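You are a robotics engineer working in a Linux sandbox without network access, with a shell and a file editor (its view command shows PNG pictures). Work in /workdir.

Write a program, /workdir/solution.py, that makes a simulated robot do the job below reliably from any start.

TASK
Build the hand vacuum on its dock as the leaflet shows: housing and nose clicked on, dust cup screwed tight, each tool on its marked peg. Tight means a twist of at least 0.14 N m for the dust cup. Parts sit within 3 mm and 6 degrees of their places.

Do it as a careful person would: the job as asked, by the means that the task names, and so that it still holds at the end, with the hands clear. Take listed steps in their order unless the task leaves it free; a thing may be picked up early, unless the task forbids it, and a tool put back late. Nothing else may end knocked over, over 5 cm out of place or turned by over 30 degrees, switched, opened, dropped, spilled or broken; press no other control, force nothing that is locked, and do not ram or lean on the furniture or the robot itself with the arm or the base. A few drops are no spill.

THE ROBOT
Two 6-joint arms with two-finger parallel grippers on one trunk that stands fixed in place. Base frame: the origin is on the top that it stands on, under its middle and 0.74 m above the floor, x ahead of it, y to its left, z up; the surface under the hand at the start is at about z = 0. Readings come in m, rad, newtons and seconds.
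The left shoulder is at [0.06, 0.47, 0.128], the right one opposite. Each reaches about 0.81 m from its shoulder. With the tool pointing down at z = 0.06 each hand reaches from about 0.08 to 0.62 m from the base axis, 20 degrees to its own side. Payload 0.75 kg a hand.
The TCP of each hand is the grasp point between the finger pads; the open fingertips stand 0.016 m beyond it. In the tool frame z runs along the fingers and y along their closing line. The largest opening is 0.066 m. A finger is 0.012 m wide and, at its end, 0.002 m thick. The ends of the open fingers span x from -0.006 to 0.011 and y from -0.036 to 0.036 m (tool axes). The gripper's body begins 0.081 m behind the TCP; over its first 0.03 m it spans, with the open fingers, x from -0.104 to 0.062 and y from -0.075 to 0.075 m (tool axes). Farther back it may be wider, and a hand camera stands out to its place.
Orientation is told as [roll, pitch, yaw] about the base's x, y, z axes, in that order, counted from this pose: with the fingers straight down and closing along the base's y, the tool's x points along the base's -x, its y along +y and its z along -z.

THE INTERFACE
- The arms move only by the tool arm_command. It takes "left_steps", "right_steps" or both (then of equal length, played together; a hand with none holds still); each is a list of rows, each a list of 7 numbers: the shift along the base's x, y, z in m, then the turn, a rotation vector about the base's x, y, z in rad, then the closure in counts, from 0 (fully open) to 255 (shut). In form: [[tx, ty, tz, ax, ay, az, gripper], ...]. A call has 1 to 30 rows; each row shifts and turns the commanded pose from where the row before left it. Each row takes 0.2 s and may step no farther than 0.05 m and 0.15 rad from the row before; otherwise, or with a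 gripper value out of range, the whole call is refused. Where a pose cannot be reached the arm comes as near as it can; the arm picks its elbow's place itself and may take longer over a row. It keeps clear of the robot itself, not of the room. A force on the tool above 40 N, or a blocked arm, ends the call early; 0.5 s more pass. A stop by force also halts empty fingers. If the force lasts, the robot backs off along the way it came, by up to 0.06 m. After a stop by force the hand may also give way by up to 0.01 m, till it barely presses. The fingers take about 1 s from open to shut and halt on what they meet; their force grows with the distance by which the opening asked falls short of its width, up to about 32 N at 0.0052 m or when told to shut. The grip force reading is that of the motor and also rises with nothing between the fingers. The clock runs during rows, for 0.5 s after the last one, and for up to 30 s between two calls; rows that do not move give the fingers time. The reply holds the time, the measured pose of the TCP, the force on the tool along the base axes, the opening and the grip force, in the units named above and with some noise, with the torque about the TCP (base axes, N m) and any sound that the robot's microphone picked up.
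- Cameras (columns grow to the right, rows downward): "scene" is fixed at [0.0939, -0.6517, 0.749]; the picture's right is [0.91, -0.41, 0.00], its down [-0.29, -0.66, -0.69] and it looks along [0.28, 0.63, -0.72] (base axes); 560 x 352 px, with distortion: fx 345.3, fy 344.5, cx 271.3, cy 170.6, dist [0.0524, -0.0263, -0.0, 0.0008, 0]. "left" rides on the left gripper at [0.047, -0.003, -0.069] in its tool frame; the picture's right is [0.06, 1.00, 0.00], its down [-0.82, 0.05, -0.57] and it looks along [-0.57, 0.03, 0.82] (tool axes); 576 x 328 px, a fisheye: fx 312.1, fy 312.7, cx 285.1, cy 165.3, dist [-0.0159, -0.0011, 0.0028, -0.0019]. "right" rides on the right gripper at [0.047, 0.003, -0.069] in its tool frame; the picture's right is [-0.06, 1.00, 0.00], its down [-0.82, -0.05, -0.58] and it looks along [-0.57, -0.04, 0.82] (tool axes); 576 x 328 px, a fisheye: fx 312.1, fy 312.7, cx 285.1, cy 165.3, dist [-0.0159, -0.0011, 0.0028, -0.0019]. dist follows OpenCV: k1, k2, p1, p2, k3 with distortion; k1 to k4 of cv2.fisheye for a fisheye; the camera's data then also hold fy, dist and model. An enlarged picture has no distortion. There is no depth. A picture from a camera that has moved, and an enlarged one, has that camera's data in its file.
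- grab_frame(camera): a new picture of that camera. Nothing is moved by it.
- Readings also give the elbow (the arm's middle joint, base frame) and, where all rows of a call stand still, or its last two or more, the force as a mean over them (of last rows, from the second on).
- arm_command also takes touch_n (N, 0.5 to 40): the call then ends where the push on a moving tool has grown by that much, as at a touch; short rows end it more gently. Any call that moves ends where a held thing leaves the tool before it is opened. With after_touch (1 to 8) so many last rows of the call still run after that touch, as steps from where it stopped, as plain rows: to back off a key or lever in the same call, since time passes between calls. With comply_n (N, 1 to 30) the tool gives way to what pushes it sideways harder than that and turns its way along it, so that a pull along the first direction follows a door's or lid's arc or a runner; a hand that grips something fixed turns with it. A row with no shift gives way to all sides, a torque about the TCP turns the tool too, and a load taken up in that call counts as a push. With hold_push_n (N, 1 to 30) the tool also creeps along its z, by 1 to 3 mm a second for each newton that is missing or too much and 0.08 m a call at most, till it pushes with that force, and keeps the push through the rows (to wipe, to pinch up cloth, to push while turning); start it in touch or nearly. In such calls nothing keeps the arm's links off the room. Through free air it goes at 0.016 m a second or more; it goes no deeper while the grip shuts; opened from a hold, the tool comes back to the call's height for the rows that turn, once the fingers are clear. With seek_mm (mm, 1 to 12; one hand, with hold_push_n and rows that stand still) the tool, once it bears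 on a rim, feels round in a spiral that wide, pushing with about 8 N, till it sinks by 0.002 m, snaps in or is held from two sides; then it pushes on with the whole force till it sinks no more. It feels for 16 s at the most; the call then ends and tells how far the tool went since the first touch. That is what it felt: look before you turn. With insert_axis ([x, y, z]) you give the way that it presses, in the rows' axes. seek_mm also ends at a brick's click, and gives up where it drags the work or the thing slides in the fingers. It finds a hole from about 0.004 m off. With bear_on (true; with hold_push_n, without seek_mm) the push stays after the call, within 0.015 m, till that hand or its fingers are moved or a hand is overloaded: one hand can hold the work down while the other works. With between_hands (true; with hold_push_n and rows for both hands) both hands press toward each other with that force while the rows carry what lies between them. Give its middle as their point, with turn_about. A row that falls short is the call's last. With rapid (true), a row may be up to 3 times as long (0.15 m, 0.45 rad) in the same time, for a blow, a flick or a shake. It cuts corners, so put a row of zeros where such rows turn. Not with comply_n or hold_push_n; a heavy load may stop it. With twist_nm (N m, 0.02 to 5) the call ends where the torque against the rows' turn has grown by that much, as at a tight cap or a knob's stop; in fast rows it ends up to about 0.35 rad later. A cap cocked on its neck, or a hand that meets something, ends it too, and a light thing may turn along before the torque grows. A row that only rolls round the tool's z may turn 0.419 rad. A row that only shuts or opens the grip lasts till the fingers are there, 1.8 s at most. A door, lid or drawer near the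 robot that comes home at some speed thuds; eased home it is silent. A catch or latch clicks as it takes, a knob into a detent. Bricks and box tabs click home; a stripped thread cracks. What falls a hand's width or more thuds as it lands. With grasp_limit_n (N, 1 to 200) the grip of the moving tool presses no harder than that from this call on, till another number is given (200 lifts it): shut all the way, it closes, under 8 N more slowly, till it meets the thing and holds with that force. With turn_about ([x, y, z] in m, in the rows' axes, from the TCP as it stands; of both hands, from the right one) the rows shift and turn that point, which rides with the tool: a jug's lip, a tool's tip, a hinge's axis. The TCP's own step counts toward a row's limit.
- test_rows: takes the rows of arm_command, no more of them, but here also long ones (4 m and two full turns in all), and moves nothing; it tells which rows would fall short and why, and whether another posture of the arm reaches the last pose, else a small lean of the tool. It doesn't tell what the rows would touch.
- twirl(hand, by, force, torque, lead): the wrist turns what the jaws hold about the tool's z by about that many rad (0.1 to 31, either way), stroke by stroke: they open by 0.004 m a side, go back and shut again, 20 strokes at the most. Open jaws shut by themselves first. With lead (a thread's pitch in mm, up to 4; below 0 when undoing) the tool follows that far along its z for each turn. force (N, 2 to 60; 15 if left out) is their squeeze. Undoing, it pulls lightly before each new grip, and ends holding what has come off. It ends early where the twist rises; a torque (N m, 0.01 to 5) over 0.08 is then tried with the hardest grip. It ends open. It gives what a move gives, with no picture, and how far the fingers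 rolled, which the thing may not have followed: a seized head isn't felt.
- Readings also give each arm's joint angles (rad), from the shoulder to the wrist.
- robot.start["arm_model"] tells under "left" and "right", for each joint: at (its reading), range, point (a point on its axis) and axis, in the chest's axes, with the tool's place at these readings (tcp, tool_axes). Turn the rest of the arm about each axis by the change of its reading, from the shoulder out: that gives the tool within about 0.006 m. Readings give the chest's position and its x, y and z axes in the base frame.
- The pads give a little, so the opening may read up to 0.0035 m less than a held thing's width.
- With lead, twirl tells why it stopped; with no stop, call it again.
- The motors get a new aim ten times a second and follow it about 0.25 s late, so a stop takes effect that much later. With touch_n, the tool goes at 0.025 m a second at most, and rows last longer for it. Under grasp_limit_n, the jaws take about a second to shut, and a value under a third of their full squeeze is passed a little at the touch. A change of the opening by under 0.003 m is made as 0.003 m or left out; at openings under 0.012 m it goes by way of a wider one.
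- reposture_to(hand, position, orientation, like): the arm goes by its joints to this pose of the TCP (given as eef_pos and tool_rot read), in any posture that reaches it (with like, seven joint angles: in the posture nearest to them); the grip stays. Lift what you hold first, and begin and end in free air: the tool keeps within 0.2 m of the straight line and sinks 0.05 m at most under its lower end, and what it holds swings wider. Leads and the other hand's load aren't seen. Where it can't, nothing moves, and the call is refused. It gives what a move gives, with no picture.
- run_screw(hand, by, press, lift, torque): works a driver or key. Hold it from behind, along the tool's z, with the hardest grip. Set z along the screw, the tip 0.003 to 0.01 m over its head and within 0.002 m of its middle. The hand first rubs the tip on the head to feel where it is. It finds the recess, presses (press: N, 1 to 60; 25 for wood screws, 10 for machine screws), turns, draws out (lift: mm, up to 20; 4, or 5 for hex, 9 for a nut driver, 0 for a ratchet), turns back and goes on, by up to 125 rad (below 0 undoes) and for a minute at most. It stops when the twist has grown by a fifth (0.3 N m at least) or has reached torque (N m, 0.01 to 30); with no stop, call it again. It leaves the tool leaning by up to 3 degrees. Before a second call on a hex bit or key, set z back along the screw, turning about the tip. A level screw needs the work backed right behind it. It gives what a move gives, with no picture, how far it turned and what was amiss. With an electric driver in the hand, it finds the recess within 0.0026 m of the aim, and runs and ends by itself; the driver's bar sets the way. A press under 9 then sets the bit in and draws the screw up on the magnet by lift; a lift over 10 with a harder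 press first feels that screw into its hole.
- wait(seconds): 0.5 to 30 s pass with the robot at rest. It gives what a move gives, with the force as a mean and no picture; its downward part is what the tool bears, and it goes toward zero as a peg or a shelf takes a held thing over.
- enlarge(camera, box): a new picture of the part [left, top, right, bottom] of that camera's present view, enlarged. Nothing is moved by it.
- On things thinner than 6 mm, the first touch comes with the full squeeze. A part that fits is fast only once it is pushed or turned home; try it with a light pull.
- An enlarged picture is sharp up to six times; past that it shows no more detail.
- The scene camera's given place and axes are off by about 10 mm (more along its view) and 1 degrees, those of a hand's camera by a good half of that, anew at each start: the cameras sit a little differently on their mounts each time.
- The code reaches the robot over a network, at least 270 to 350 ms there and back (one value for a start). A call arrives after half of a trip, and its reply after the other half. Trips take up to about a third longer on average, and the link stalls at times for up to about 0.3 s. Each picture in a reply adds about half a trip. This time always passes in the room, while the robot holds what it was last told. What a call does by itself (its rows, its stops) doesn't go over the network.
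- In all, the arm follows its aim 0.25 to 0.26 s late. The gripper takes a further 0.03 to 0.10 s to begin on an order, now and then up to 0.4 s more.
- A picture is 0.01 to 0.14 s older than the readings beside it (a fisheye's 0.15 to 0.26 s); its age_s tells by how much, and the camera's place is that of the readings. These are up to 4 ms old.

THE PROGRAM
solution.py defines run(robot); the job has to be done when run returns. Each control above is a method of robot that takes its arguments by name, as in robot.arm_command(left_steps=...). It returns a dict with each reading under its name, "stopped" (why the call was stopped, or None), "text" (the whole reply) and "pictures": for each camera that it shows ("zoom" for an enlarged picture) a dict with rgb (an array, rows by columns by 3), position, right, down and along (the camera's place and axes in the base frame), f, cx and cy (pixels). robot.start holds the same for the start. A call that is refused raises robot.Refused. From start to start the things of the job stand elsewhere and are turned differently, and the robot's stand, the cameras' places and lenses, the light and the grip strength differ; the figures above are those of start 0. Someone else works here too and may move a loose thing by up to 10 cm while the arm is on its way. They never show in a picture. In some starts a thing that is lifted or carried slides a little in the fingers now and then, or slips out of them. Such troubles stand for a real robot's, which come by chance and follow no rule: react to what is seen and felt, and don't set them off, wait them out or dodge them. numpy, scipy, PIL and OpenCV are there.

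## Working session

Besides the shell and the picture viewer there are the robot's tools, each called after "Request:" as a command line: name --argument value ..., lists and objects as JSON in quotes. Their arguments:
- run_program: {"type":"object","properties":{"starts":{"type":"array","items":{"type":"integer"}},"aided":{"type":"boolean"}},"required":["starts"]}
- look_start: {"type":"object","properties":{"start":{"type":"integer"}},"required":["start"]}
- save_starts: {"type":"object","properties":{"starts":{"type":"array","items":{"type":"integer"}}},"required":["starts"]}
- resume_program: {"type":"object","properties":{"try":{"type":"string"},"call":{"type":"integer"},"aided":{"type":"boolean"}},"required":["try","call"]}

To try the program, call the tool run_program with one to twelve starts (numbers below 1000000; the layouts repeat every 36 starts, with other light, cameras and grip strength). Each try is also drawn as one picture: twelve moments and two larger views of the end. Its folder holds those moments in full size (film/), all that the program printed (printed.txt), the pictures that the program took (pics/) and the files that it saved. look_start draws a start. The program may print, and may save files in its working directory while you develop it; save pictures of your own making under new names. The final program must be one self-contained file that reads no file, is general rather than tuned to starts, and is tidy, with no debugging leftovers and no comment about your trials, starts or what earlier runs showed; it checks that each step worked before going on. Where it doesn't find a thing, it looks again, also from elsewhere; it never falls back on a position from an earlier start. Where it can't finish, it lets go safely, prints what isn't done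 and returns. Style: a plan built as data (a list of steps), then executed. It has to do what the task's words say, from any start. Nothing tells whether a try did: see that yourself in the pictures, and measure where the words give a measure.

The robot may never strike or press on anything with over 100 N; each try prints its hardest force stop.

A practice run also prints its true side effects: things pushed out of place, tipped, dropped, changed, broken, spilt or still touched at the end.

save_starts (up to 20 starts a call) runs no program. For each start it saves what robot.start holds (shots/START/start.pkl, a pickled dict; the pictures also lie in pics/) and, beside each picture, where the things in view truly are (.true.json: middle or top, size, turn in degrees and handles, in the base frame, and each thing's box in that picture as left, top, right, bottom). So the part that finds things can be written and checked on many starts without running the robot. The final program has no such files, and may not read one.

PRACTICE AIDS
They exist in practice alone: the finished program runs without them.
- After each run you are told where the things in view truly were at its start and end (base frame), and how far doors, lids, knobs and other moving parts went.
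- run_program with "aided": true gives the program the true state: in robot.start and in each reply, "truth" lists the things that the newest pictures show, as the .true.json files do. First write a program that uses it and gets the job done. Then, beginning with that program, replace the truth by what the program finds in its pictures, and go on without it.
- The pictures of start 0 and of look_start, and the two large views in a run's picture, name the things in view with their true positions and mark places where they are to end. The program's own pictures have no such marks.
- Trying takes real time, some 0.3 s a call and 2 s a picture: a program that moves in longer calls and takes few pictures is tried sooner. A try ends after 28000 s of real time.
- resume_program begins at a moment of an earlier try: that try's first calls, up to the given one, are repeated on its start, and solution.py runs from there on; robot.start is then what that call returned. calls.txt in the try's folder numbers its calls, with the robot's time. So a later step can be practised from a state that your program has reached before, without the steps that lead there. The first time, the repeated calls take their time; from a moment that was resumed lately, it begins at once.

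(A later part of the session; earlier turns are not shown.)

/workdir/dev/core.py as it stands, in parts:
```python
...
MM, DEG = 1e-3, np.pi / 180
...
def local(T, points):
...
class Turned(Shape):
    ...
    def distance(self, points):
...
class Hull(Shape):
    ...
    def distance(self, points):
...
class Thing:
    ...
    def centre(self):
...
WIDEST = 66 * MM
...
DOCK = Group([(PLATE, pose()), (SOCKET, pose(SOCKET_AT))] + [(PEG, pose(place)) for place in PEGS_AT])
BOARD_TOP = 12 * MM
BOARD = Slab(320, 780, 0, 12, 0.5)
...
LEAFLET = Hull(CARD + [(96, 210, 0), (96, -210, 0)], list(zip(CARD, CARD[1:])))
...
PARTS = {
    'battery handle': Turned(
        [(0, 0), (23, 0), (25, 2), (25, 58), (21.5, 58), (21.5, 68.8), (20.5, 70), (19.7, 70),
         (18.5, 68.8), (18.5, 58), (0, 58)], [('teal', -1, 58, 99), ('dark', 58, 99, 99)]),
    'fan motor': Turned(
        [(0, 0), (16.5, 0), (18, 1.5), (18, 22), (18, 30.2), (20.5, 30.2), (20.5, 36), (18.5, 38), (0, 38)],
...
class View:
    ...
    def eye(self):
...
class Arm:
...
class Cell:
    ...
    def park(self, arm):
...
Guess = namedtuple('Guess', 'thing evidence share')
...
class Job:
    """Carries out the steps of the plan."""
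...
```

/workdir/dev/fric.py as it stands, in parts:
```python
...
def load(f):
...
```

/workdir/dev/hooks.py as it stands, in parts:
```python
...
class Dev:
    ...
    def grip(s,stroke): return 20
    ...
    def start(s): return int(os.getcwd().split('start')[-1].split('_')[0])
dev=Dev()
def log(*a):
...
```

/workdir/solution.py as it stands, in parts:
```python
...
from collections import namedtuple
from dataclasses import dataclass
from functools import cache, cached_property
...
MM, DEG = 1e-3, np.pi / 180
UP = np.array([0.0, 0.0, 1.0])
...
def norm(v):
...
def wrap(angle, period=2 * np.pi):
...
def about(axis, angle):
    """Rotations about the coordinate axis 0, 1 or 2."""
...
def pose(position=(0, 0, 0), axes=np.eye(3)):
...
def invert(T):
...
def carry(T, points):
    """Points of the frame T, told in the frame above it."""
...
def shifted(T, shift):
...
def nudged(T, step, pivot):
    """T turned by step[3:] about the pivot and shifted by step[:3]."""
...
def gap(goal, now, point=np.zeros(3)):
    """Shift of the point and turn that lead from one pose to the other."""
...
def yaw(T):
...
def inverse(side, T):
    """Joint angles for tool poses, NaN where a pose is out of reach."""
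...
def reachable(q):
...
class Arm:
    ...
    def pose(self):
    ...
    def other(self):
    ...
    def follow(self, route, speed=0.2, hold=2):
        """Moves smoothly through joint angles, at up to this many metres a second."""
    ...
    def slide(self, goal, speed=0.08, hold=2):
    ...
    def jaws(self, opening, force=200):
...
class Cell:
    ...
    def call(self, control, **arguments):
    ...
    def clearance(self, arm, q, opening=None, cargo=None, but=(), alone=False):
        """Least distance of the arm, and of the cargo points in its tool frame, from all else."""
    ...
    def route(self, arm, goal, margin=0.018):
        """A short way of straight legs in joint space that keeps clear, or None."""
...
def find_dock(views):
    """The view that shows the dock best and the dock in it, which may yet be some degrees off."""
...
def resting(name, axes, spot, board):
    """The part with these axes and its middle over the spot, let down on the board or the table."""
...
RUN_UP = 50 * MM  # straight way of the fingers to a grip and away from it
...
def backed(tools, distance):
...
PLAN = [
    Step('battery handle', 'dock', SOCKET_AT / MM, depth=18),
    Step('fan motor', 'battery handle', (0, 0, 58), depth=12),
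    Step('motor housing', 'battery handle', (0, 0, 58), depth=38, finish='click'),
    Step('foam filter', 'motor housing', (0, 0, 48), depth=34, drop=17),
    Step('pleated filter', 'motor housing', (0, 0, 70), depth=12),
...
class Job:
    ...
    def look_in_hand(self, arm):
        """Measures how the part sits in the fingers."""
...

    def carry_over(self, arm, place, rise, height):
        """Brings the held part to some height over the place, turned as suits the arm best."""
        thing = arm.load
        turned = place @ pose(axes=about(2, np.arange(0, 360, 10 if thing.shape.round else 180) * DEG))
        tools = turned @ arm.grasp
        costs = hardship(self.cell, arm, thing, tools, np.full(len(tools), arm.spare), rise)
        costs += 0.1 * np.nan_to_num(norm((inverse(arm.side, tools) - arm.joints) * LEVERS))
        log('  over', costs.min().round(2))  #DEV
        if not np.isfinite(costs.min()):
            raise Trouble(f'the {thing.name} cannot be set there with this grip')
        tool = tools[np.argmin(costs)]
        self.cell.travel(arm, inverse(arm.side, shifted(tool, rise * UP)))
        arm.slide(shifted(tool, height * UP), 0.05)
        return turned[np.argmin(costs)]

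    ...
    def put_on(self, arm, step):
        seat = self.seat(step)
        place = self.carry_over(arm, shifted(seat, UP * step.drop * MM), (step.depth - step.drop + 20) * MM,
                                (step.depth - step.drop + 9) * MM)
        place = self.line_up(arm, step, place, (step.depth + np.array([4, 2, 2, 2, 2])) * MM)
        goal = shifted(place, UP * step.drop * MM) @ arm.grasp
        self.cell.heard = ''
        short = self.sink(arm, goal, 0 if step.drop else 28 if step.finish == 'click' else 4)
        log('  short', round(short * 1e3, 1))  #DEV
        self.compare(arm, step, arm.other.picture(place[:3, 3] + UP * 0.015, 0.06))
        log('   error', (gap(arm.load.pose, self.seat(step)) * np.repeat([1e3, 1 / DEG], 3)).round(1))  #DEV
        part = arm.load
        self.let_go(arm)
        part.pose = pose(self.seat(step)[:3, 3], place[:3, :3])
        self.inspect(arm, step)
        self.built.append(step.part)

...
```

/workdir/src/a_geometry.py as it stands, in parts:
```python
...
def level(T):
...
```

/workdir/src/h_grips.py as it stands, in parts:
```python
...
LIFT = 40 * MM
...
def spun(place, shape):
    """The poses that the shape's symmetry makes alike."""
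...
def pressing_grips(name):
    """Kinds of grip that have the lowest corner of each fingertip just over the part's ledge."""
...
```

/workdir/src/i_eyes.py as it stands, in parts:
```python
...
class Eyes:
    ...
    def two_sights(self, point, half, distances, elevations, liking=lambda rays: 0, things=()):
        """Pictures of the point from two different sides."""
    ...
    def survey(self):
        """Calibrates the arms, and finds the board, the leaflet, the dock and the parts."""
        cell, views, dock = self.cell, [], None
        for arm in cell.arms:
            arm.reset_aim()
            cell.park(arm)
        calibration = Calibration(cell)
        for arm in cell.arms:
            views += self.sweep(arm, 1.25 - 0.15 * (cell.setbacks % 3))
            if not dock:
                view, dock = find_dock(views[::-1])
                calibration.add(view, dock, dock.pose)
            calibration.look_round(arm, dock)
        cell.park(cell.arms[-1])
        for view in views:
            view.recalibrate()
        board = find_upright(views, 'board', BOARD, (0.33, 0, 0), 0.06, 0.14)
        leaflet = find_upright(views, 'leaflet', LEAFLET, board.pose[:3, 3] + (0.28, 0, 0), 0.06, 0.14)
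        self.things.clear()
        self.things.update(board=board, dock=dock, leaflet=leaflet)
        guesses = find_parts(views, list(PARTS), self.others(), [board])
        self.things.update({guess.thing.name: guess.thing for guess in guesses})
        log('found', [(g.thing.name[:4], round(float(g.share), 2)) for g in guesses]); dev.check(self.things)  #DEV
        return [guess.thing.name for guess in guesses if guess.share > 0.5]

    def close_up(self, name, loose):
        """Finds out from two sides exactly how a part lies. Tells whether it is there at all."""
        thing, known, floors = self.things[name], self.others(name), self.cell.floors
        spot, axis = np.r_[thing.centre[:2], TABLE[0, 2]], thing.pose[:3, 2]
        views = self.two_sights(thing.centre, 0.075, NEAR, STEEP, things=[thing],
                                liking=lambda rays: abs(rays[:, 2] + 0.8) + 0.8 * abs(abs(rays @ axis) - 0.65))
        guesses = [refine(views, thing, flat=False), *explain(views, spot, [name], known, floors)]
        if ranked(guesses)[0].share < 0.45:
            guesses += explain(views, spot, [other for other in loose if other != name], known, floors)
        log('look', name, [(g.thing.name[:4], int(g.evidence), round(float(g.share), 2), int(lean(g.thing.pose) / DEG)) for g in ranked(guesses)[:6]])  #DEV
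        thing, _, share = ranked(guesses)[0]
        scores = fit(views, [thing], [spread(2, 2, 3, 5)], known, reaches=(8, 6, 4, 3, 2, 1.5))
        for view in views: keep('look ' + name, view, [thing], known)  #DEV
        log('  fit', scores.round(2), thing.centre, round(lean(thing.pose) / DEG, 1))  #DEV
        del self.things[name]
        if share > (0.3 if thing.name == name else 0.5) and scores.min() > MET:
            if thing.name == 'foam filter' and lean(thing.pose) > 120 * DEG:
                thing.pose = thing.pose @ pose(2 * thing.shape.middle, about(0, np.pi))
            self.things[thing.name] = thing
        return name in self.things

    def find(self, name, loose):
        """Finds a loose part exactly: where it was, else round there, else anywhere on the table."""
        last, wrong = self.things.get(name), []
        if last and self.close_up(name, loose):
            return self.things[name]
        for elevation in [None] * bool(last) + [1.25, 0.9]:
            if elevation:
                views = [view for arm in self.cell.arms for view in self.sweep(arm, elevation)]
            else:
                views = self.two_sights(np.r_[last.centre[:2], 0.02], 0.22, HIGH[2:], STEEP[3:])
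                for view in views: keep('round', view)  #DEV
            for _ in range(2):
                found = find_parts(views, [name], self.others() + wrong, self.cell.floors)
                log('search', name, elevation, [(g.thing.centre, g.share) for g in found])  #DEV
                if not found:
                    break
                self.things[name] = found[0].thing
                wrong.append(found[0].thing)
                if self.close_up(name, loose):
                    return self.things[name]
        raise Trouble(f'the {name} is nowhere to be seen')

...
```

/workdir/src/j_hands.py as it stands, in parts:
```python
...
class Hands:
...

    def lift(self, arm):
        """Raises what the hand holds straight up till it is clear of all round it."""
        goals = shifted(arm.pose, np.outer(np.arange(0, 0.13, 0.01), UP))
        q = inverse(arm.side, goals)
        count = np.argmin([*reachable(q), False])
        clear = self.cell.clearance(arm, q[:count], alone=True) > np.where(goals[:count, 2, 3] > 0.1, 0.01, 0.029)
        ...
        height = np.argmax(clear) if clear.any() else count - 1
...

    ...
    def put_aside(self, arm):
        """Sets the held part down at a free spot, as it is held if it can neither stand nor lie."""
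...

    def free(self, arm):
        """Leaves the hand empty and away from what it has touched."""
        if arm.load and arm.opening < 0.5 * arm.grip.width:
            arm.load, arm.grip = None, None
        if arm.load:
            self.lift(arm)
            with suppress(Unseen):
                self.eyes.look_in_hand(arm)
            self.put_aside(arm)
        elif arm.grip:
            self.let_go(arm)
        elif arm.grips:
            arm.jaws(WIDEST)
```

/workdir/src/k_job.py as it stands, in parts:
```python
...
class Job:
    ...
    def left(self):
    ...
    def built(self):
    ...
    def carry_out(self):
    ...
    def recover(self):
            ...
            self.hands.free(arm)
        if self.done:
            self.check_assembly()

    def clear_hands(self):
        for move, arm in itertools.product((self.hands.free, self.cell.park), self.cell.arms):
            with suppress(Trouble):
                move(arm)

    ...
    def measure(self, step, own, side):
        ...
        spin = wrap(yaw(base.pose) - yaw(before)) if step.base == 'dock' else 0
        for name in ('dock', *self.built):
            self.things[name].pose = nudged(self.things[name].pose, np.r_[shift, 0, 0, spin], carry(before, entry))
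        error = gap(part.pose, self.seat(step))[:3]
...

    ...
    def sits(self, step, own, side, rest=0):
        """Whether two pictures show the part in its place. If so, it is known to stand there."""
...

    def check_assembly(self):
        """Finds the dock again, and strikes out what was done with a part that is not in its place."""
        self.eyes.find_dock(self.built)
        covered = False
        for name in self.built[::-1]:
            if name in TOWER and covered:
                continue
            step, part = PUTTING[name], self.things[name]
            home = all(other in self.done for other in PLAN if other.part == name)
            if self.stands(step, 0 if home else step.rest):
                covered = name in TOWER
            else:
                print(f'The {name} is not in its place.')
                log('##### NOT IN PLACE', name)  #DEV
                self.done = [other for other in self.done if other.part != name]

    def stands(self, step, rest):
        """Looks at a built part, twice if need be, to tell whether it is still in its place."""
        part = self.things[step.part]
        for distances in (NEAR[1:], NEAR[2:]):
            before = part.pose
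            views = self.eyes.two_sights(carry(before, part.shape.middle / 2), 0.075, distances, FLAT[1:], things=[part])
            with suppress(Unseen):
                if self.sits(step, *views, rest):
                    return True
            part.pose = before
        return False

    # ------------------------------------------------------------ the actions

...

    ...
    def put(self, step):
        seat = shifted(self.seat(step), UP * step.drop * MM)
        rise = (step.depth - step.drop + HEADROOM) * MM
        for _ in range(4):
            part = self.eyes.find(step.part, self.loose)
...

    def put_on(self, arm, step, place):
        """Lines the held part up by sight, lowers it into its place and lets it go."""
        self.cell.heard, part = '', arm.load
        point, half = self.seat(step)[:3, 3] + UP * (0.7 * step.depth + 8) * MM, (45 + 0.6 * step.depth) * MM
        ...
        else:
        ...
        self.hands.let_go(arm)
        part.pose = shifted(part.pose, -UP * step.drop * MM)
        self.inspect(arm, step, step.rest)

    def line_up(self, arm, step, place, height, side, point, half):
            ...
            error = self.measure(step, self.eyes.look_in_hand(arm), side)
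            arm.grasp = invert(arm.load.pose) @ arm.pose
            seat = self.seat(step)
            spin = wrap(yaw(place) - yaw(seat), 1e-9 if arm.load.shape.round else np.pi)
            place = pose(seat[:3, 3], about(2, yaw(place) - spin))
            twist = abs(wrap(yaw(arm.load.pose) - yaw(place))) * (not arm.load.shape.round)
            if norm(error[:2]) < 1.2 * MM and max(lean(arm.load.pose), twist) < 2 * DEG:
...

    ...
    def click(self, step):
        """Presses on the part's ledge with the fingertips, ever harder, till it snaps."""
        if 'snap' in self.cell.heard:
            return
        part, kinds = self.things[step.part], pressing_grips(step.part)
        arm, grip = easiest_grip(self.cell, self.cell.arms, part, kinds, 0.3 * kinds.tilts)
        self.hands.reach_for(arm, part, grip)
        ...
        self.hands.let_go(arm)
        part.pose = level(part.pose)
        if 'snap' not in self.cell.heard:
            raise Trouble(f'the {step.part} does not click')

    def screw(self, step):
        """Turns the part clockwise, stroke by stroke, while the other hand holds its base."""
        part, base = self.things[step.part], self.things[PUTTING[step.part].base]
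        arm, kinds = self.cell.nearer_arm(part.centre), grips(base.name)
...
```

```bash
cd /workdir && cat > tmp/ed.py <<'EOF'
def sub(f,a,b,n=1):
    f='/workdir/src/'+[x for x in __import__('os').listdir('/workdir/src') if x.startswith(f)][0]
    s=open(f).read(); assert s.count(a)>=1,(f,a); assert n==0 or s.count(a)==1,('many',f,a); open(f,'w').write(s.replace(a,b))
def between(f,a,b,new):
    f='/workdir/src/'+[x for x in __import__('os').listdir('/workdir/src') if x.startswith(f)][0]
    s=open(f).read(); i=s.index(a); j=s.index(b,i+1) if b else len(s); open(f,'w').write(s[:i]+new+s[j:])
EOF
cd tmp && python3 - <<'EOF'
from ed import *
between('j','    def lift(self','    def carry_over','''    def lift(self, arm, least=LIFT):
        """Raises what the hand holds straight up till it is clear of all round it."""
        goals = shifted(arm.pose, np.outer(np.arange(least, 0.13, 0.01), UP))
        q = inverse(arm.side, goals)
        if reachable(q).any():
            room = self.cell.clearance(arm, q[reachable(q)], alone=True)
            arm.slide(goals[reachable(q)][np.argmax(np.minimum(room, 10 * MM))], 0.06)

    def let_go(self, arm):
        """Opens the fingers and draws them back, or up if there is more room."""
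        arm.load, arm.claimed = None, arm.claimed[:0]
        arm.jaws(max(arm.grip.opening, arm.opening + 8 * MM))
        arm.grip = None
        goals = [backed(arm.pose, RUN_UP), backed(arm.pose, 0.6 * RUN_UP), shifted(arm.pose, RUN_UP * UP)]
        routes = [route for route in map(arm.line, goals) if reachable(route).all()]
        if routes:
            arm.follow(max(routes, key=lambda route: min(self.cell.clearance(arm, route[-1:])[0], 2 * MM)), 0.08, hold=1)

''')
between('j','    def free(self',None,'''    def free(self, arm):
        """Leaves the hand empty and away from what it has touched."""
        if arm.load:
            self.cell.call('wait', seconds=1.5)
            if arm.opening > 0.4 * arm.grip.width:
                self.lift(arm, least=10 * MM)
                with suppress(Unseen):
                    self.eyes.look_in_hand(arm)
                return self.put_aside(arm)
            arm.load.pose = resting(arm.load.name, arm.load.pose[:3, :3], arm.load.centre, self.cell.floors).pose
        if arm.grip:
            self.let_go(arm)
''')
sub('k','''            spin = wrap(yaw(place) - yaw(seat), 1e-9 if arm.load.shape.round else np.pi)
            place = pose(seat[:3, 3], about(2, yaw(place) - spin))
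''','''            place = min(spun(self.seat(step), arm.load.shape), key=lambda T: abs(wrap(yaw(T) - yaw(place))))
''')
sub('k','''            arm.grasp = invert(arm.load.pose) @ arm.pose
            seat = self.seat(step)
''','''            arm.grasp = invert(arm.load.pose) @ arm.pose
''')
sub('k','''        for name in ('dock', *self.built):
            self.things[name].pose = nudged(''','''        for name in {'dock', *self.built} - {step.part}:
            self.things[name].pose = nudged(''')
sub('k',"self.cell.heard, part = '', arm.load","part = arm.load")
sub('k',"""        rise = (step.depth - step.drop + HEADROOM) * MM
""","""        rise, self.cell.heard = (step.depth - step.drop + HEADROOM) * MM, ''
""")
sub('k',"""        part, kinds = self.things[step.part], pressing_grips(step.part)
""","""        part, kinds = copy(self.things[step.part]), pressing_grips(step.part)
""")
sub('k',"""        part.pose = level(part.pose)
        if 'snap'""","""        if 'snap'""")
sub('k',"part, base = self.things[step.part], self.things[PUTTING[step.part].base]","part, base = (copy(self.things[name]) for name in (step.part, PUTTING[step.part].base))")
sub('a','from dataclasses','from copy import copy\nfrom dataclasses')
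between('k','    def check_assembly','    # ------------------------------------------------------------ the actions','''    def check_assembly(self):
        """Finds the dock again, and strikes out what was done with a part that is not in its place."""
        self.eyes.find_dock(self.built)
        covered = False
        for name in self.built[::-1]:
            if name in TOWER and covered:
                continue
            if self.stands(PUTTING[name]):
                covered = name in TOWER
            else:
                print(f'The {name} is not in its place.')
                log('##### NOT IN PLACE', name)  #DEV
                self.done = [step for step in self.done if step.part != name]

    def stands(self, step):
        """Looks, twice if need be, whether a part is in its place."""
        part = self.things[step.part]
        before, home = part.pose, all(other in self.done for other in PLAN if other.part == step.part)
        for distances in (NEAR[1:], NEAR[2:]):
            part.pose = self.seat(step)
            views = self.eyes.two_sights(carry(part.pose, part.shape.middle / 2), 0.075, distances, FLAT[1:], things=[part])
            with suppress(Unseen):
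                if self.sits(step, *views, 0 if home else step.rest):
                    return True
        part.pose = before
        return False

''')
sub('k','''        if self.done:
            self.check_assembly()
''','''        if self.done:
            self.check_assembly()
            step = self.left[0]
            if step.action == 'put' and step.part in self.things:
                near = norm(gap(self.things[step.part].pose, self.seat(step))[:2]) < 25 * MM
                self.done += [step] * bool(near and self.stands(step))
''')
sub('i','''        if last and self.close_up(name, loose):
            return self.things[name]
        for elevation in [None] * bool(last) + [1.25, 0.9]:
''','''        if last and self.close_up(name, loose):
            return self.things[name]
        for elevation in [None] * bool(last) + [1.25, 0.9]:
''')
sub('i','''        views = self.two_sights(thing.centre, 0.075, NEAR, STEEP, things=[thing],
                                liking=lambda rays: abs(rays[:, 2] + 0.8) + 0.8 * abs(abs(rays @ axis) - 0.65))
''','''        try:
            views = self.two_sights(thing.centre, 0.075, NEAR, STEEP, things=[thing],
                                    liking=lambda rays: abs(rays[:, 2] + 0.8) + 0.8 * abs(abs(rays @ axis) - 0.65))
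        finally:
            del self.things[name]
''')
sub('i','''        del self.things[name]
        if share >''','''        if share >''')
EOF
cd .. && cat > dev/exp_a.py <<'EOF'

dev.stop_at = ('put', 'nose cone')
EOF
python3 dev/build.py dev/exp_a.py && python3 -m pyflakes solution.py 2>/dev/null | head; cat tmp/t_find.txt | tail -10
```

```text
2178 lines
10 batt 0.65, fan  0.71, moto 0.63, foam 0.93, plea 0.72, mesh 0.48, dust 0.70, nose 0.56, slot 0.77, dust 0.65, wide 0.75 | 57 s
14 batt 0.70, fan  0.56, moto 0.70 BAD(15mm 1deg), foam 0.90, plea 0.67, mesh 0.53, dust 0.67, nose 0.52, slot 0.78, dust 0.74, wide 0.76 | 46 s
17 batt 0.70, fan  0.56, moto 0.64, foam 0.86, plea 0.52, mesh 0.48, dust 0.62, nose 0.45, slot 0.73, dust 0.66, wide 0.77 | 38 s
21 batt 0.66, fan  0.26, moto 0.61 BAD(14mm 0deg), foam 0.91, plea 0.59, mesh 0.44, dust 0.61, nose 0.52, slot 0.72, dust 0.65, wide 0.79 | 66 s
25 batt 0.69, fan  0.62, moto 0.61, foam 0.87, plea 0.53, mesh 0.49, dust 0.64, nose 0.42, slot 0.78, dust 0.69, wide 0.73 | 59 s
26 batt 0.77, fan  0.74, moto 0.67, foam 0.91, plea 0.66, mesh 0.50, dust 0.59, nose 0.56, slot 0.78, dust 0.69, wide 0.73 | 45 s
28 batt 0.63, fan  0.57, moto 0.62, foam 0.88, plea 0.68, mesh 0.49, dust 0.60, nose 0.41, slot 0.76, dust 0.57, wide 0.70 | 61 s
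29 batt 0.70 BAD(15mm 0deg), fan  0.55, moto 0.59, foam 0.91, plea 0.58, mesh 0.55, dust 0.69, nose 0.38, slot 0.77, dust 0.71, wide 0.82 | 57 s
```

```bash
cd /workdir && cat > dev/dry.py <<'EOF'
"""python3 dev/dry.py [starts]: the whole job with perfect eyes and arms; tests control flow and the planners"""
from data import *
import core,json,time,sys,traceback,os
class Fake:
    class Refused(Exception): pass
    def __init__(s,st): s.start=pickle.load(open(f'/workdir/shots/{st%36}/start.pkl','rb'))
    def wait(s,**k): return {}
def truth(st):
    T={}
    for f in glob.glob(f'/workdir/shots/{st%36}/pics/*.true.json'):
        d=json.load(open(f)); d=d if isinstance(d,list) else d.get('things',d); T.update({t['name']:t for t in d})
    return T
def world(st,rng):
    T=truth(st); b=T['hand vacuum board']['centre']; l=T.get('hand vacuum leaflet',{'centre':(0.61,-0.03)})['centre']; d=T['charging dock']
    W={'board':Thing('board',BOARD,pose((b[0],b[1],0))),'leaflet':Thing('leaflet',LEAFLET,pose((l[0],l[1],0))),'dock':Thing('dock',DOCK,pose((*d['centre'][:2],BOARD_TOP),about(2,d['yaw']*DEG)))}
    for n,sh in PARTS.items():
        if n not in T: continue
        t=T[n]; tilt=(t.get('tilt',0) or 0)*DEG
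        R=about(2,rng.uniform(0,7))@about(1,tilt); c=sh.corners@R.T; W[n]=Thing(n,sh,pose(np.array(t['centre'])-(c.min(0)+c.max(0))/2,R))
    gt=pickle.load(open('/workdir/tmp/gt.pkl','rb')).get(f'/workdir/runs/010_start{st}',{})
    for n,(p,s) in gt.items(): W[n]=Thing(n,PARTS[n],p)
    for n,sh in PARTS.items():
        while n not in W:
            t=resting(n,np.eye(3),np.r_[rng.uniform((0.2,-0.38),(0.46,0.38)),0],[W['board']])
            if min(o.shape.distance(local(o.pose,t.centre[None]))[0] for k,o in W.items() if k!='board')>0.05: W[n]=t
    return W
class V:
    def __init__(s,arm): s.pose=arm.pose@arm.mount; s.eye=s.pose[:3,3]
stats=dict(rows=0,pics=0)
def send(s,aims,hold=2,**o):
    stats['rows']+=len(aims)+hold+4
    if len(aims): s.cell.state[s.name+'_joint angles']=np.insert(aims[-1],2,0)
    s.cell.state[s.name+'_grip_width']=s.grip.width if s.grips and s.grip else WIDEST*(1-s.closure/255)
    if s.load: s.load.pose=s.pose@invert(s.grasp)
def aim_for(s,q,push=0):
    if push>15: s.cell.heard='snap'
    return q
def picture(s,*a): stats['pics']+=1; return V(s)
Arm.send,Arm.aim_for,Arm.picture,Arm.reset_aim=send,aim_for,picture,lambda s:None
core.locate=lambda *a,**k:0.5; core.search=lambda *a,**k:None; core.fit=lambda v,t,*a,**k:np.full((len(t),len(v)),0.5); core.certainty=lambda *a:0.7
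core.refine=lambda v,t,flat:Guess(t,50,0.7); core.explain=lambda *a:[]; core.keep=lambda *a,**k:None; dev.checkpoint=lambda *a:None; dev.strokes=1
if __name__=='__main__':
    starts=list(map(int,sys.argv[1:])) or range(36); out=[]
    def lg(*a):
        if len(starts)==1 and os.environ.get('V'): print(*a)
        a0=str(a[0]).strip()
        if a0=='=====' and a[1].action=='put': out.append(' '+a[1].part[:4]+':')
        if a0=='plan': out.append('%s%d%s'%(a[2][0],a[4],'(%.1f)'%a[1] if isinstance(a[5],str) else '>'))
        if a0=='grip': out.append('[%s%d %.1f]'%(a[2][0],a[3],a[4]))
        if a0=='stroke': out.append('[%s%d by %d %.1f]'%(a[1][0],a[3],a[5],a[7]))
        if a0.startswith('#'): out.append('<<%s>>'%a[1])
    core.log=lg; core.print=lambda *a:None
    if len(starts)>1: dev.trouble=lambda:None
    for st in starts:
        job=Job(Fake(st)); cell=job.cell; cell.state=dict(cell.state); out.clear(); t0=time.process_time(); stats.update(rows=0,pics=0)
        for a in cell.arms: cell.park(a)
        job.things.clear(); job.things.update(world(st,np.random.default_rng(st))); job.done=PLAN[:1]
        core.MOST_SETBACKS=3; job.carry_out(); job.clear_hands()
        print(st,''.join(out),'| left',len(job.left),'cpu %.0f s, robot %.0f s, %d pics'%(time.process_time()-t0,stats['rows']*0.2,stats['pics']),flush=True)
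EOF
cd dev && V=1 timeout 500 python3 dry.py 4 | grep -v follow | cut -c1-180 | tail -40
```

```text
  !! reset right True [ 1.2053  0.5996  0.8031 -0.3876  1.7059  1.4562] [0. 0. 0. 0. 0. 0.]
  compare [[0.5, 0.5], [0.5, 0.5]] base moved [0. 0. 0.] lean 0.0
   error [0. 0. 0.] lean 0.0 yaw 0.0
===== put the motor housing on the battery handle
  !! reset right True [ 0.2188 -0.5721  1.8615  0.0162  1.6528 -0.0782] [0. 0. 0. 0. 0. 0.]
  !! reset left True [ 0.6162  0.1431  1.7587 -0.3118  1.2312  1.5937] [0. 0. 0. 0. 0. 0.]
  !! reset left True [ 0.1227  0.1548  1.7     0.1806  1.2622 -1.4561] [0. 0. 0. 0. 0. 0.]
look motor housing [('moto', 50, 0.7, 90)]
  fit [[0.5 0.5]] [0.4527 0.3373 0.037 ] 90.0
plan 0.3 left tilt 60 direct
reach motor housing left score 0.5 share 0.7 [0. 0. 0. 0. 0. 0.]
     settle [ 0.  0.  0. -0.  0. -0.]
  shut 0.05 for 0.05 0.1
  in hand 0.5 moved [-0. -0. -0.  0.  0. -0.] width 0.05
  over 0.13
  !! reset left True [ 1.2069  0.563   1.2351 -1.0864  0.9488  1.4768] [0. 0. 0. 0. 0. 0.]
  !! reset right True [ 0.4892  0.6031  0.986   0.6841  1.5754 -1.6055] [0. 0. 0. 0. 0. 0.]
  in hand 0.5 moved [ 0. -0. -0. -0. -0. -0.] width 0.05
  compare [[0.5, 0.5], [0.5, 0.5]] base moved [0. 0. 0.] lean 0.0
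   error [-0. -0. 47.] lean 0.0 yaw -10.0
    sink 37.0 off [-0.  0. 37.  0.  0. -0.] [ 0.2  -1.    0.    0.02  0.03 -0.03]
    sink 27.0 off [-0.  0. 27.  0.  0. -0.] [ 0.2  -1.    0.    0.02  0.03 -0.03]
    sink 17.0 off [-0.  0. 17.  0.  0. -0.] [ 0.2  -1.    0.    0.02  0.03 -0.03]
    sink 7.0 off [-0.  0.  7.  0.  0. -0.] [ 0.2  -1.    0.    0.02  0.03 -0.03]
    sink -3.0 off [-0.  0. -3.  0.  0. -0.] [ 0.2  -1.    0.    0.02  0.03 -0.03]
  short -3.0 
  compare [[0.5, 0.5], [0.5, 0.5]] base moved [0. 0. 0.] lean 0.0
   error [-0.  0. -3.] lean 0.0 yaw -10.0
##### TROUBLE the motor housing does not sit in its place
Traceback (most recent call last):
  File "/workdir/dev/core.py", line 2071, in put
    self.inspect(arm, step, step.rest)
  File "/workdir/dev/core.py", line 2121, in inspect
core.Trouble: the motor housing does not sit in its place

  !! reset left True [ 0.2188 -0.5721  1.8615  0.0162  1.6528 -0.0782] [0. 0. 0. 0. 0. 0.]
  !! reset right True [ 0.2188 -0.5721  1.8615  0.0162  1.6528 -0.0782] [0. 0. 0. 0. 0. 0.]
4  batt:l30(0.0)<<the battery handle does not sit in its place>> fan :l30(0.3)<<the fan motor does not sit in its place>> moto:l60(0.3)<<the motor housing does not sit in its place
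```

```bash
cd /workdir/tmp && python3 - <<'EOF'
from ed import *
sub('k',"        part.pose = shifted(part.pose, -UP * step.drop * MM)\n","        part.pose = shifted(part.pose, -UP * (step.drop * MM + min(short, 0)))\n")
EOF
cd .. && python3 dev/build.py dev/exp_a.py; sed -i 's/lambda s:None$/lambda s:setattr(s,"aim_known",True)/' dev/dry.py; cd dev;  timeout 550 python3 dry.py 4 1 13 18 | cut -c1-400; cat ../tmp/t_find.txt | tail -9
```

```text
2178 lines
4  batt:l30(0.0) fan :l30(0.2) moto:l60(0.2)[r15 0.1] foam:r30(0.7) plea:l45(0.1) mesh:r30(0.0) dust:r60(0.2)[l75 0.1][r30 by 105 0.9] nose:r30(0.0)[r25 0.1] slot:r45(0.1) dust:r30(0.0) wide:r30(0.1) | left 0 cpu 15 s, robot 598 s, 103 pics
1  batt:l30(0.0) fan :l30(0.0) moto:l45(0.0)[l15 0.1] foam:l15(0.6) plea:l30(0.0) mesh:r30(0.3) dust:r45(0.1)[r75 0.1][l15 by 120 0.7] nose:r30(0.0)[l15 0.1] slot:r45(0.1) dust:r30(0.0) wide:r30(0.0) | left 0 cpu 16 s, robot 608 s, 103 pics
13  batt:l30(0.0) fan :l30(0.0) moto:l60(0.2)[l15 0.1] foam:l15(0.6) plea:l30(0.0) mesh:l30(0.0) dust:r75(0.9)[r75 0.1][l15 by 105 0.7] nose:r30(0.0)[l15 0.1] slot:r45(0.1) dust:r30(0.0) wide:r30(0.0) | left 0 cpu 17 s, robot 601 s, 103 pics
18  batt:l30(0.2) fan :l30(0.0) moto:l60(0.3)[l15 0.1] foam:l15(0.6) plea:l30(0.0) mesh:l30(0.0) dust:r60(0.7)[l75 0.1][r30 by 120 0.8] nose:r30(0.0)[l25 0.1] slot:r45(0.1) dust:r30(0.0) wide:r30(0.0) | left 0 cpu 17 s, robot 607 s, 103 pics
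14 batt 0.70, fan  0.56, moto 0.70 BAD(15mm 1deg), foam 0.90, plea 0.67, mesh 0.53, dust 0.67, nose 0.52, slot 0.78, dust 0.74, wide 0.76 | 46 s
17 batt 0.70, fan  0.56, moto 0.64, foam 0.86, plea 0.52, mesh 0.48, dust 0.62, nose 0.45, slot 0.73, dust 0.66, wide 0.77 | 38 s
21 batt 0.66, fan  0.26, moto 0.61 BAD(14mm 0deg), foam 0.91, plea 0.59, mesh 0.44, dust 0.61, nose 0.52, slot 0.72, dust 0.65, wide 0.79 | 66 s
25 batt 0.69, fan  0.62, moto 0.61, foam 0.87, plea 0.53, mesh 0.49, dust 0.64, nose 0.42, slot 0.78, dust 0.69, wide 0.73 | 59 s
26 batt 0.77, fan  0.74, moto 0.67, foam 0.91, plea 0.66, mesh 0.50, dust 0.59, nose 0.56, slot 0.78, dust 0.69, wide 0.73 | 45 s
28 batt 0.63, fan  0.57, moto 0.62, foam 0.88, plea 0.68, mesh 0.49, dust 0.60, nose 0.41, slot 0.76, dust 0.57, wide 0.70 | 61 s
29 batt 0.70 BAD(15mm 0deg), fan  0.55, moto 0.59, foam 0.91, plea 0.58, mesh 0.55, dust 0.69, nose 0.38, slot 0.77, dust 0.71, wide 0.82 | 57 s
3 batt 0.69, fan  0.52, moto 0.60, foam 0.91, plea 0.64, mesh 0.27, dust 0.66, nose 0.50, slot 0.77, dust 0.68, wide 0.80 | 51 s
35 batt 0.48, fan  0.27 BAD(11mm 76deg), moto 0.57, foam 0.59, plea 0.55, mesh 0.55, dust 0.48, nose 0.52, slot 0.67, dust 0.70, wide 0.63 | 64 s
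```

```bash
cd /workdir/tmp && python3 - <<'EOF'
from ed import *
sub('i',"if guess.share > 0.5]","if guess.share > 0.4]")
EOF
cd .. && python3 dev/build.py dev/exp_a.py
```

```text
2178 lines
```

Request:
run_program --starts '[4,1,13,18,10,21]' --aided true

```text
start 4: the program ran to its end; ended at 1676 s after 723 calls; force stops 0; side effects: none; picture: runs/015_start4/film.png
truly, at the start (base frame, m): charging dock middle [0.344, -0.036, 0.029], turned 177.0 degrees; battery handle middle [0.211, 0.111, 0.047], turned 17.0 degrees; fan motor middle [0.258, 0.373, 0.032], turned 52.0 degrees; foam filter middle [0.321, 0.137, 0.023], turned 9.0 degrees; pleated filter middle [0.42, 0.397, 0.03], turned -105.0 degrees; mesh shroud middle [0.262, -0.185, 0.038], turned 75.0 degrees; slot nozzle middle [0.423, -0.139, 0.055], turned -14.0 degrees; dusting brush middle [0.389, -0.233, 0.038], turned 36.0 degrees; wide nozzle middle [0.475, -0.334, 0.041], turned -147.0 degrees; motor housing middle [0.447, 0.33, 0.037], turned 123.0 degrees; dust cup middle [0.177, -0.249, 0.037], turned 162.0 degrees; nose cone middle [0.299, -0.333, 0.03], turned 13.0 degrees; hand vacuum board middle [0.335, 0.02, 0.006], turned -90.0 degrees; hand vacuum leaflet middle [0.61, 0.027, 0.133], turned -89.0 degrees
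truly, at the end (base frame, m): charging dock middle [0.344, -0.036, 0.029], turned 177.0 degrees; battery handle middle [0.41, -0.039, 0.063], turned -18.0 degrees; fan motor middle [0.41, -0.04, 0.106], turned 97.0 degrees; foam filter middle [0.226, 0.16, 0.03], turned 151.0 degrees; pleated filter middle [0.42, 0.397, 0.03], turned -105.0 degrees; mesh shroud middle [0.262, -0.185, 0.038], turned 75.0 degrees; slot nozzle middle [0.423, -0.139, 0.055], turned -14.0 degrees; dusting brush middle [0.389, -0.233, 0.038], turned 36.0 degrees; wide nozzle middle [0.475, -0.334, 0.041], turned -147.0 degrees; motor housing middle [0.41, -0.039, 0.127], turned 68.0 degrees; dust cup middle [0.175, -0.253, 0.037], turned -113.0 degrees; nose cone middle [0.299, -0.333, 0.03], turned 13.0 degrees
Done: find the dock and the parts
Done: put the battery handle on the dock
Done: put the fan motor on the battery handle
Done: put the motor housing on the battery handle
Done: click the motor housing home
Setback: the foam filter or its place is not where it should be seen
Setback: the foam filter or its place is not where it should be seen
Setback: the foam filter is no longer where it was
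Setback: the foam filter cannot be set down with this grip
Setback: the foam filter or its place is not where it should be seen
Setback: the foam filter cannot be set down with this grip
Setback: the foam filter or its place is not where it should be seen
Setback: the foam filter cannot be set down with this grip
Setback: the foam filter cannot be set down with this grip
Setback: the foam filter is not in the fingers as it was taken
Setback: the foam filter or its place is not where it should be seen
Setback: the foam filter cannot be set down with this grip
Setback: the foam filter or its place is not where it should be seen
Setback: the foam filter or its place is not where it should be seen
Setback: the foam filter is not in the fingers as it was taken
Setback: the foam filter or its place is not where it should be seen
Not done: put the foam filter on the motor housing
Not done: put the pleated filter on the motor housing
Not done: put the mesh shroud on the motor housing
Not done: put the dust cup on the motor housing
Not done: screw the dust cup tight
Not done: put the nose cone on the dust cup
Not done: click the nose cone home
Not done: put the slot nozzle on the dock
Not done: put the dusting brush on the dock
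Not done: put the wide nozzle on the dock
Not done: look over the work

start 1: the program ran to its end; ended at 1791 s after 738 calls; force stops 0; side effects: none; picture: runs/015_start1/film.png
truly, at the start (base frame, m): charging dock middle [0.315, -0.03, 0.029], turned -90.0 degrees; battery handle middle [0.219, 0.001, 0.047], turned -165.0 degrees; fan motor middle [0.234, 0.211, 0.032], turned -166.0 degrees; foam filter middle [0.449, 0.08, 0.023], turned 28.0 degrees; pleated filter middle [0.373, 0.324, 0.03], turned -74.0 degrees; mesh shroud middle [0.244, -0.409, 0.038], turned -70.0 degrees; slot nozzle middle [0.43, -0.197, 0.055], turned 100.0 degrees; dusting brush middle [0.462, -0.361, 0.038], turned 21.0 degrees; wide nozzle middle [0.393, -0.418, 0.041], turned -30.0 degrees; motor housing middle [0.444, 0.34, 0.037], turned 14.0 degrees; dust cup middle [0.212, -0.275, 0.037], turned 173.0 degrees; nose cone middle [0.305, -0.31, 0.03], turned 55.0 degrees; hand vacuum board middle [0.335, -0.03, 0.006], turned -90.0 degrees; hand vacuum leaflet middle [0.615, 0.017, 0.133], turned -90.0 degrees
truly, at the end (base frame, m): charging dock middle [0.315, -0.03, 0.029], turned -90.0 degrees; battery handle middle [0.315, 0.034, 0.063], turned -165.0 degrees; fan motor middle [0.315, 0.035, 0.106], turned 142.0 degrees; foam filter middle [0.444, 0.019, 0.03], turned -176.0 degrees; pleated filter middle [0.373, 0.324, 0.03], turned -74.0 degrees; mesh shroud middle [0.244, -0.409, 0.038], turned -70.0 degrees; slot nozzle middle [0.43, -0.197, 0.055], turned 100.0 degrees; dusting brush middle [0.462, -0.361, 0.038], turned 21.0 degrees; wide nozzle middle [0.393, -0.418, 0.041], turned -30.0 degrees; motor housing middle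 [0.315, 0.034, 0.127], turned 60.0 degrees; dust cup middle [0.211, -0.283, 0.037], turned -97.0 degrees; nose cone middle [0.305, -0.31, 0.03], turned 55.0 degrees
Done: find the dock and the parts
Setback: the right arm was stopped: stopped in row 7 (right hand): the held thing left the tool; the commanded pose is now the measured one
Done: put the battery handle on the dock
Done: put the fan motor on the battery handle
Done: put the motor housing on the battery handle
Done: click the motor housing home
Setback: the foam filter or its place is not where it should be seen
Setback: the left arm was stopped: stopped in row 8 (left hand): the held thing left the tool; the commanded pose is now the measured one
Setback: the foam filter is not in the fingers as it was taken
Setback: the foam filter or its place is not where it should be seen
Setback: the left arm was stopped: stopped in row 5 (left hand): the held thing left the tool; the commanded pose is now the measured one
Setback: the foam filter or its place is not where it should be seen
Setback: the foam filter is not in the fingers as it was taken
Setback: the foam filter is not in the fingers as it was taken
Setback: the foam filter or its place is not where it should be seen
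Setback: the foam filter or its place is not where it should be seen
Setback: the foam filter is not in the fingers as it was taken
Setback: the foam filter or its place is not where it should be seen
Setback: the foam filter or its place is not where it should be seen
Setback: the foam filter cannot be set down with this grip
Setback: the foam filter cannot be set down with this grip
Not done: put the foam filter on the motor housing
Not done: put the pleated filter on the motor housing
Not done: put the mesh shroud on the motor housing
Not done: put the dust cup on the motor housing
Not done: screw the dust cup tight
Not done: put the nose cone on the dust cup
Not done: click the nose cone home
Not done: put the slot nozzle on the dock
Not done: put the dusting brush on the dock
Not done: put the wide nozzle on the dock
Not done: look over the work

start 13: the simulator could not run this start; take another

start 18: the program ran to its end; ended at 1914 s after 817 calls; force stops 0; side effects: none; picture: runs/015_start18/film.png
truly, at the start (base frame, m): charging dock middle [0.309, -0.085, 0.029], turned -94.0 degrees; battery handle middle [0.205, 0.301, 0.047], turned 163.0 degrees; fan motor middle [0.179, 0.085, 0.032], turned 176.0 degrees; foam filter middle [0.427, 0.062, 0.023], turned 161.0 degrees; pleated filter middle [0.454, 0.234, 0.03], turned -36.0 degrees; mesh shroud middle [0.204, 0.015, 0.038], turned 146.0 degrees; slot nozzle middle [0.448, -0.07, 0.055], turned 164.0 degrees; dusting brush middle [0.479, -0.307, 0.038], turned -105.0 degrees; wide nozzle middle [0.423, -0.306, 0.041], turned -12.0 degrees; motor housing middle [0.328, 0.338, 0.037], turned 30.0 degrees; dust cup middle [0.251, -0.346, 0.037], turned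 153.0 degrees; nose cone middle [0.309, -0.27, 0.03], turned -148.0 degrees; hand vacuum board middle [0.335, -0.03, 0.006], turned -90.0 degrees; hand vacuum leaflet middle [0.605, -0.03, 0.133], turned -90.0 degrees
truly, at the end (base frame, m): charging dock middle [0.309, -0.085, 0.029], turned -95.0 degrees; battery handle middle [0.314, -0.02, 0.063], turned -151.0 degrees; fan motor middle [0.314, -0.021, 0.106], turned 141.0 degrees; foam filter middle [0.443, 0.154, 0.023], turned -115.0 degrees; pleated filter middle [0.454, 0.234, 0.03], turned -36.0 degrees; mesh shroud middle [0.204, 0.015, 0.038], turned 146.0 degrees; slot nozzle middle [0.448, -0.07, 0.055], turned 164.0 degrees; dusting brush middle [0.479, -0.307, 0.038], turned -106.0 degrees; wide nozzle middle [0.423, -0.306, 0.041], turned -12.0 degrees; motor housing middle [0.314, -0.02, 0.127], turned 47.0 degrees; dust cup middle [0.243, -0.343, 0.037], turned 156.0 degrees; nose cone middle [0.309, -0.27, 0.03], turned -148.0 degrees
Done: find the dock and the parts
Done: put the battery handle on the dock
Done: put the fan motor on the battery handle
Done: put the motor housing on the battery handle
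Done: click the motor housing home
Setback: the foam filter or its place is not where it should be seen
Setback: the foam filter or its place is not where it should be seen
Setback: the foam filter is not in the fingers as it was taken
Setback: the foam filter or its place is not where it should be seen
Setback: the foam filter or its place is not where it should be seen
Setback: the foam filter is not in the fingers as it was taken
Setback: the foam filter or its place is not where it should be seen
Setback: the foam filter is not in the fingers as it was taken
Setback: the foam filter cannot be set down with this grip
Setback: the foam filter is not in the fingers as it was taken
Setback: the foam filter is not in the fingers as it was taken
Setback: the foam filter cannot be set down with this grip
Setback: the foam filter has slid too far in the fingers
Setback: the foam filter is not in the fingers as it was taken
Setback: the foam filter is not in the fingers as it was taken
Setback: the foam filter or its place is not where it should be seen
Not done: put the foam filter on the motor housing
Not done: put the pleated filter on the motor housing
Not done: put the mesh shroud on the motor housing
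Not done: put the dust cup on the motor housing
Not done: screw the dust cup tight
Not done: put the nose cone on the dust cup
Not done: click the nose cone home
Not done: put the slot nozzle on the dock
Not done: put the dusting brush on the dock
Not done: put the wide nozzle on the dock
Not done: look over the work

start 10: the simulator could not run this start; take another

start 21: the simulator could not run this start; take another
```

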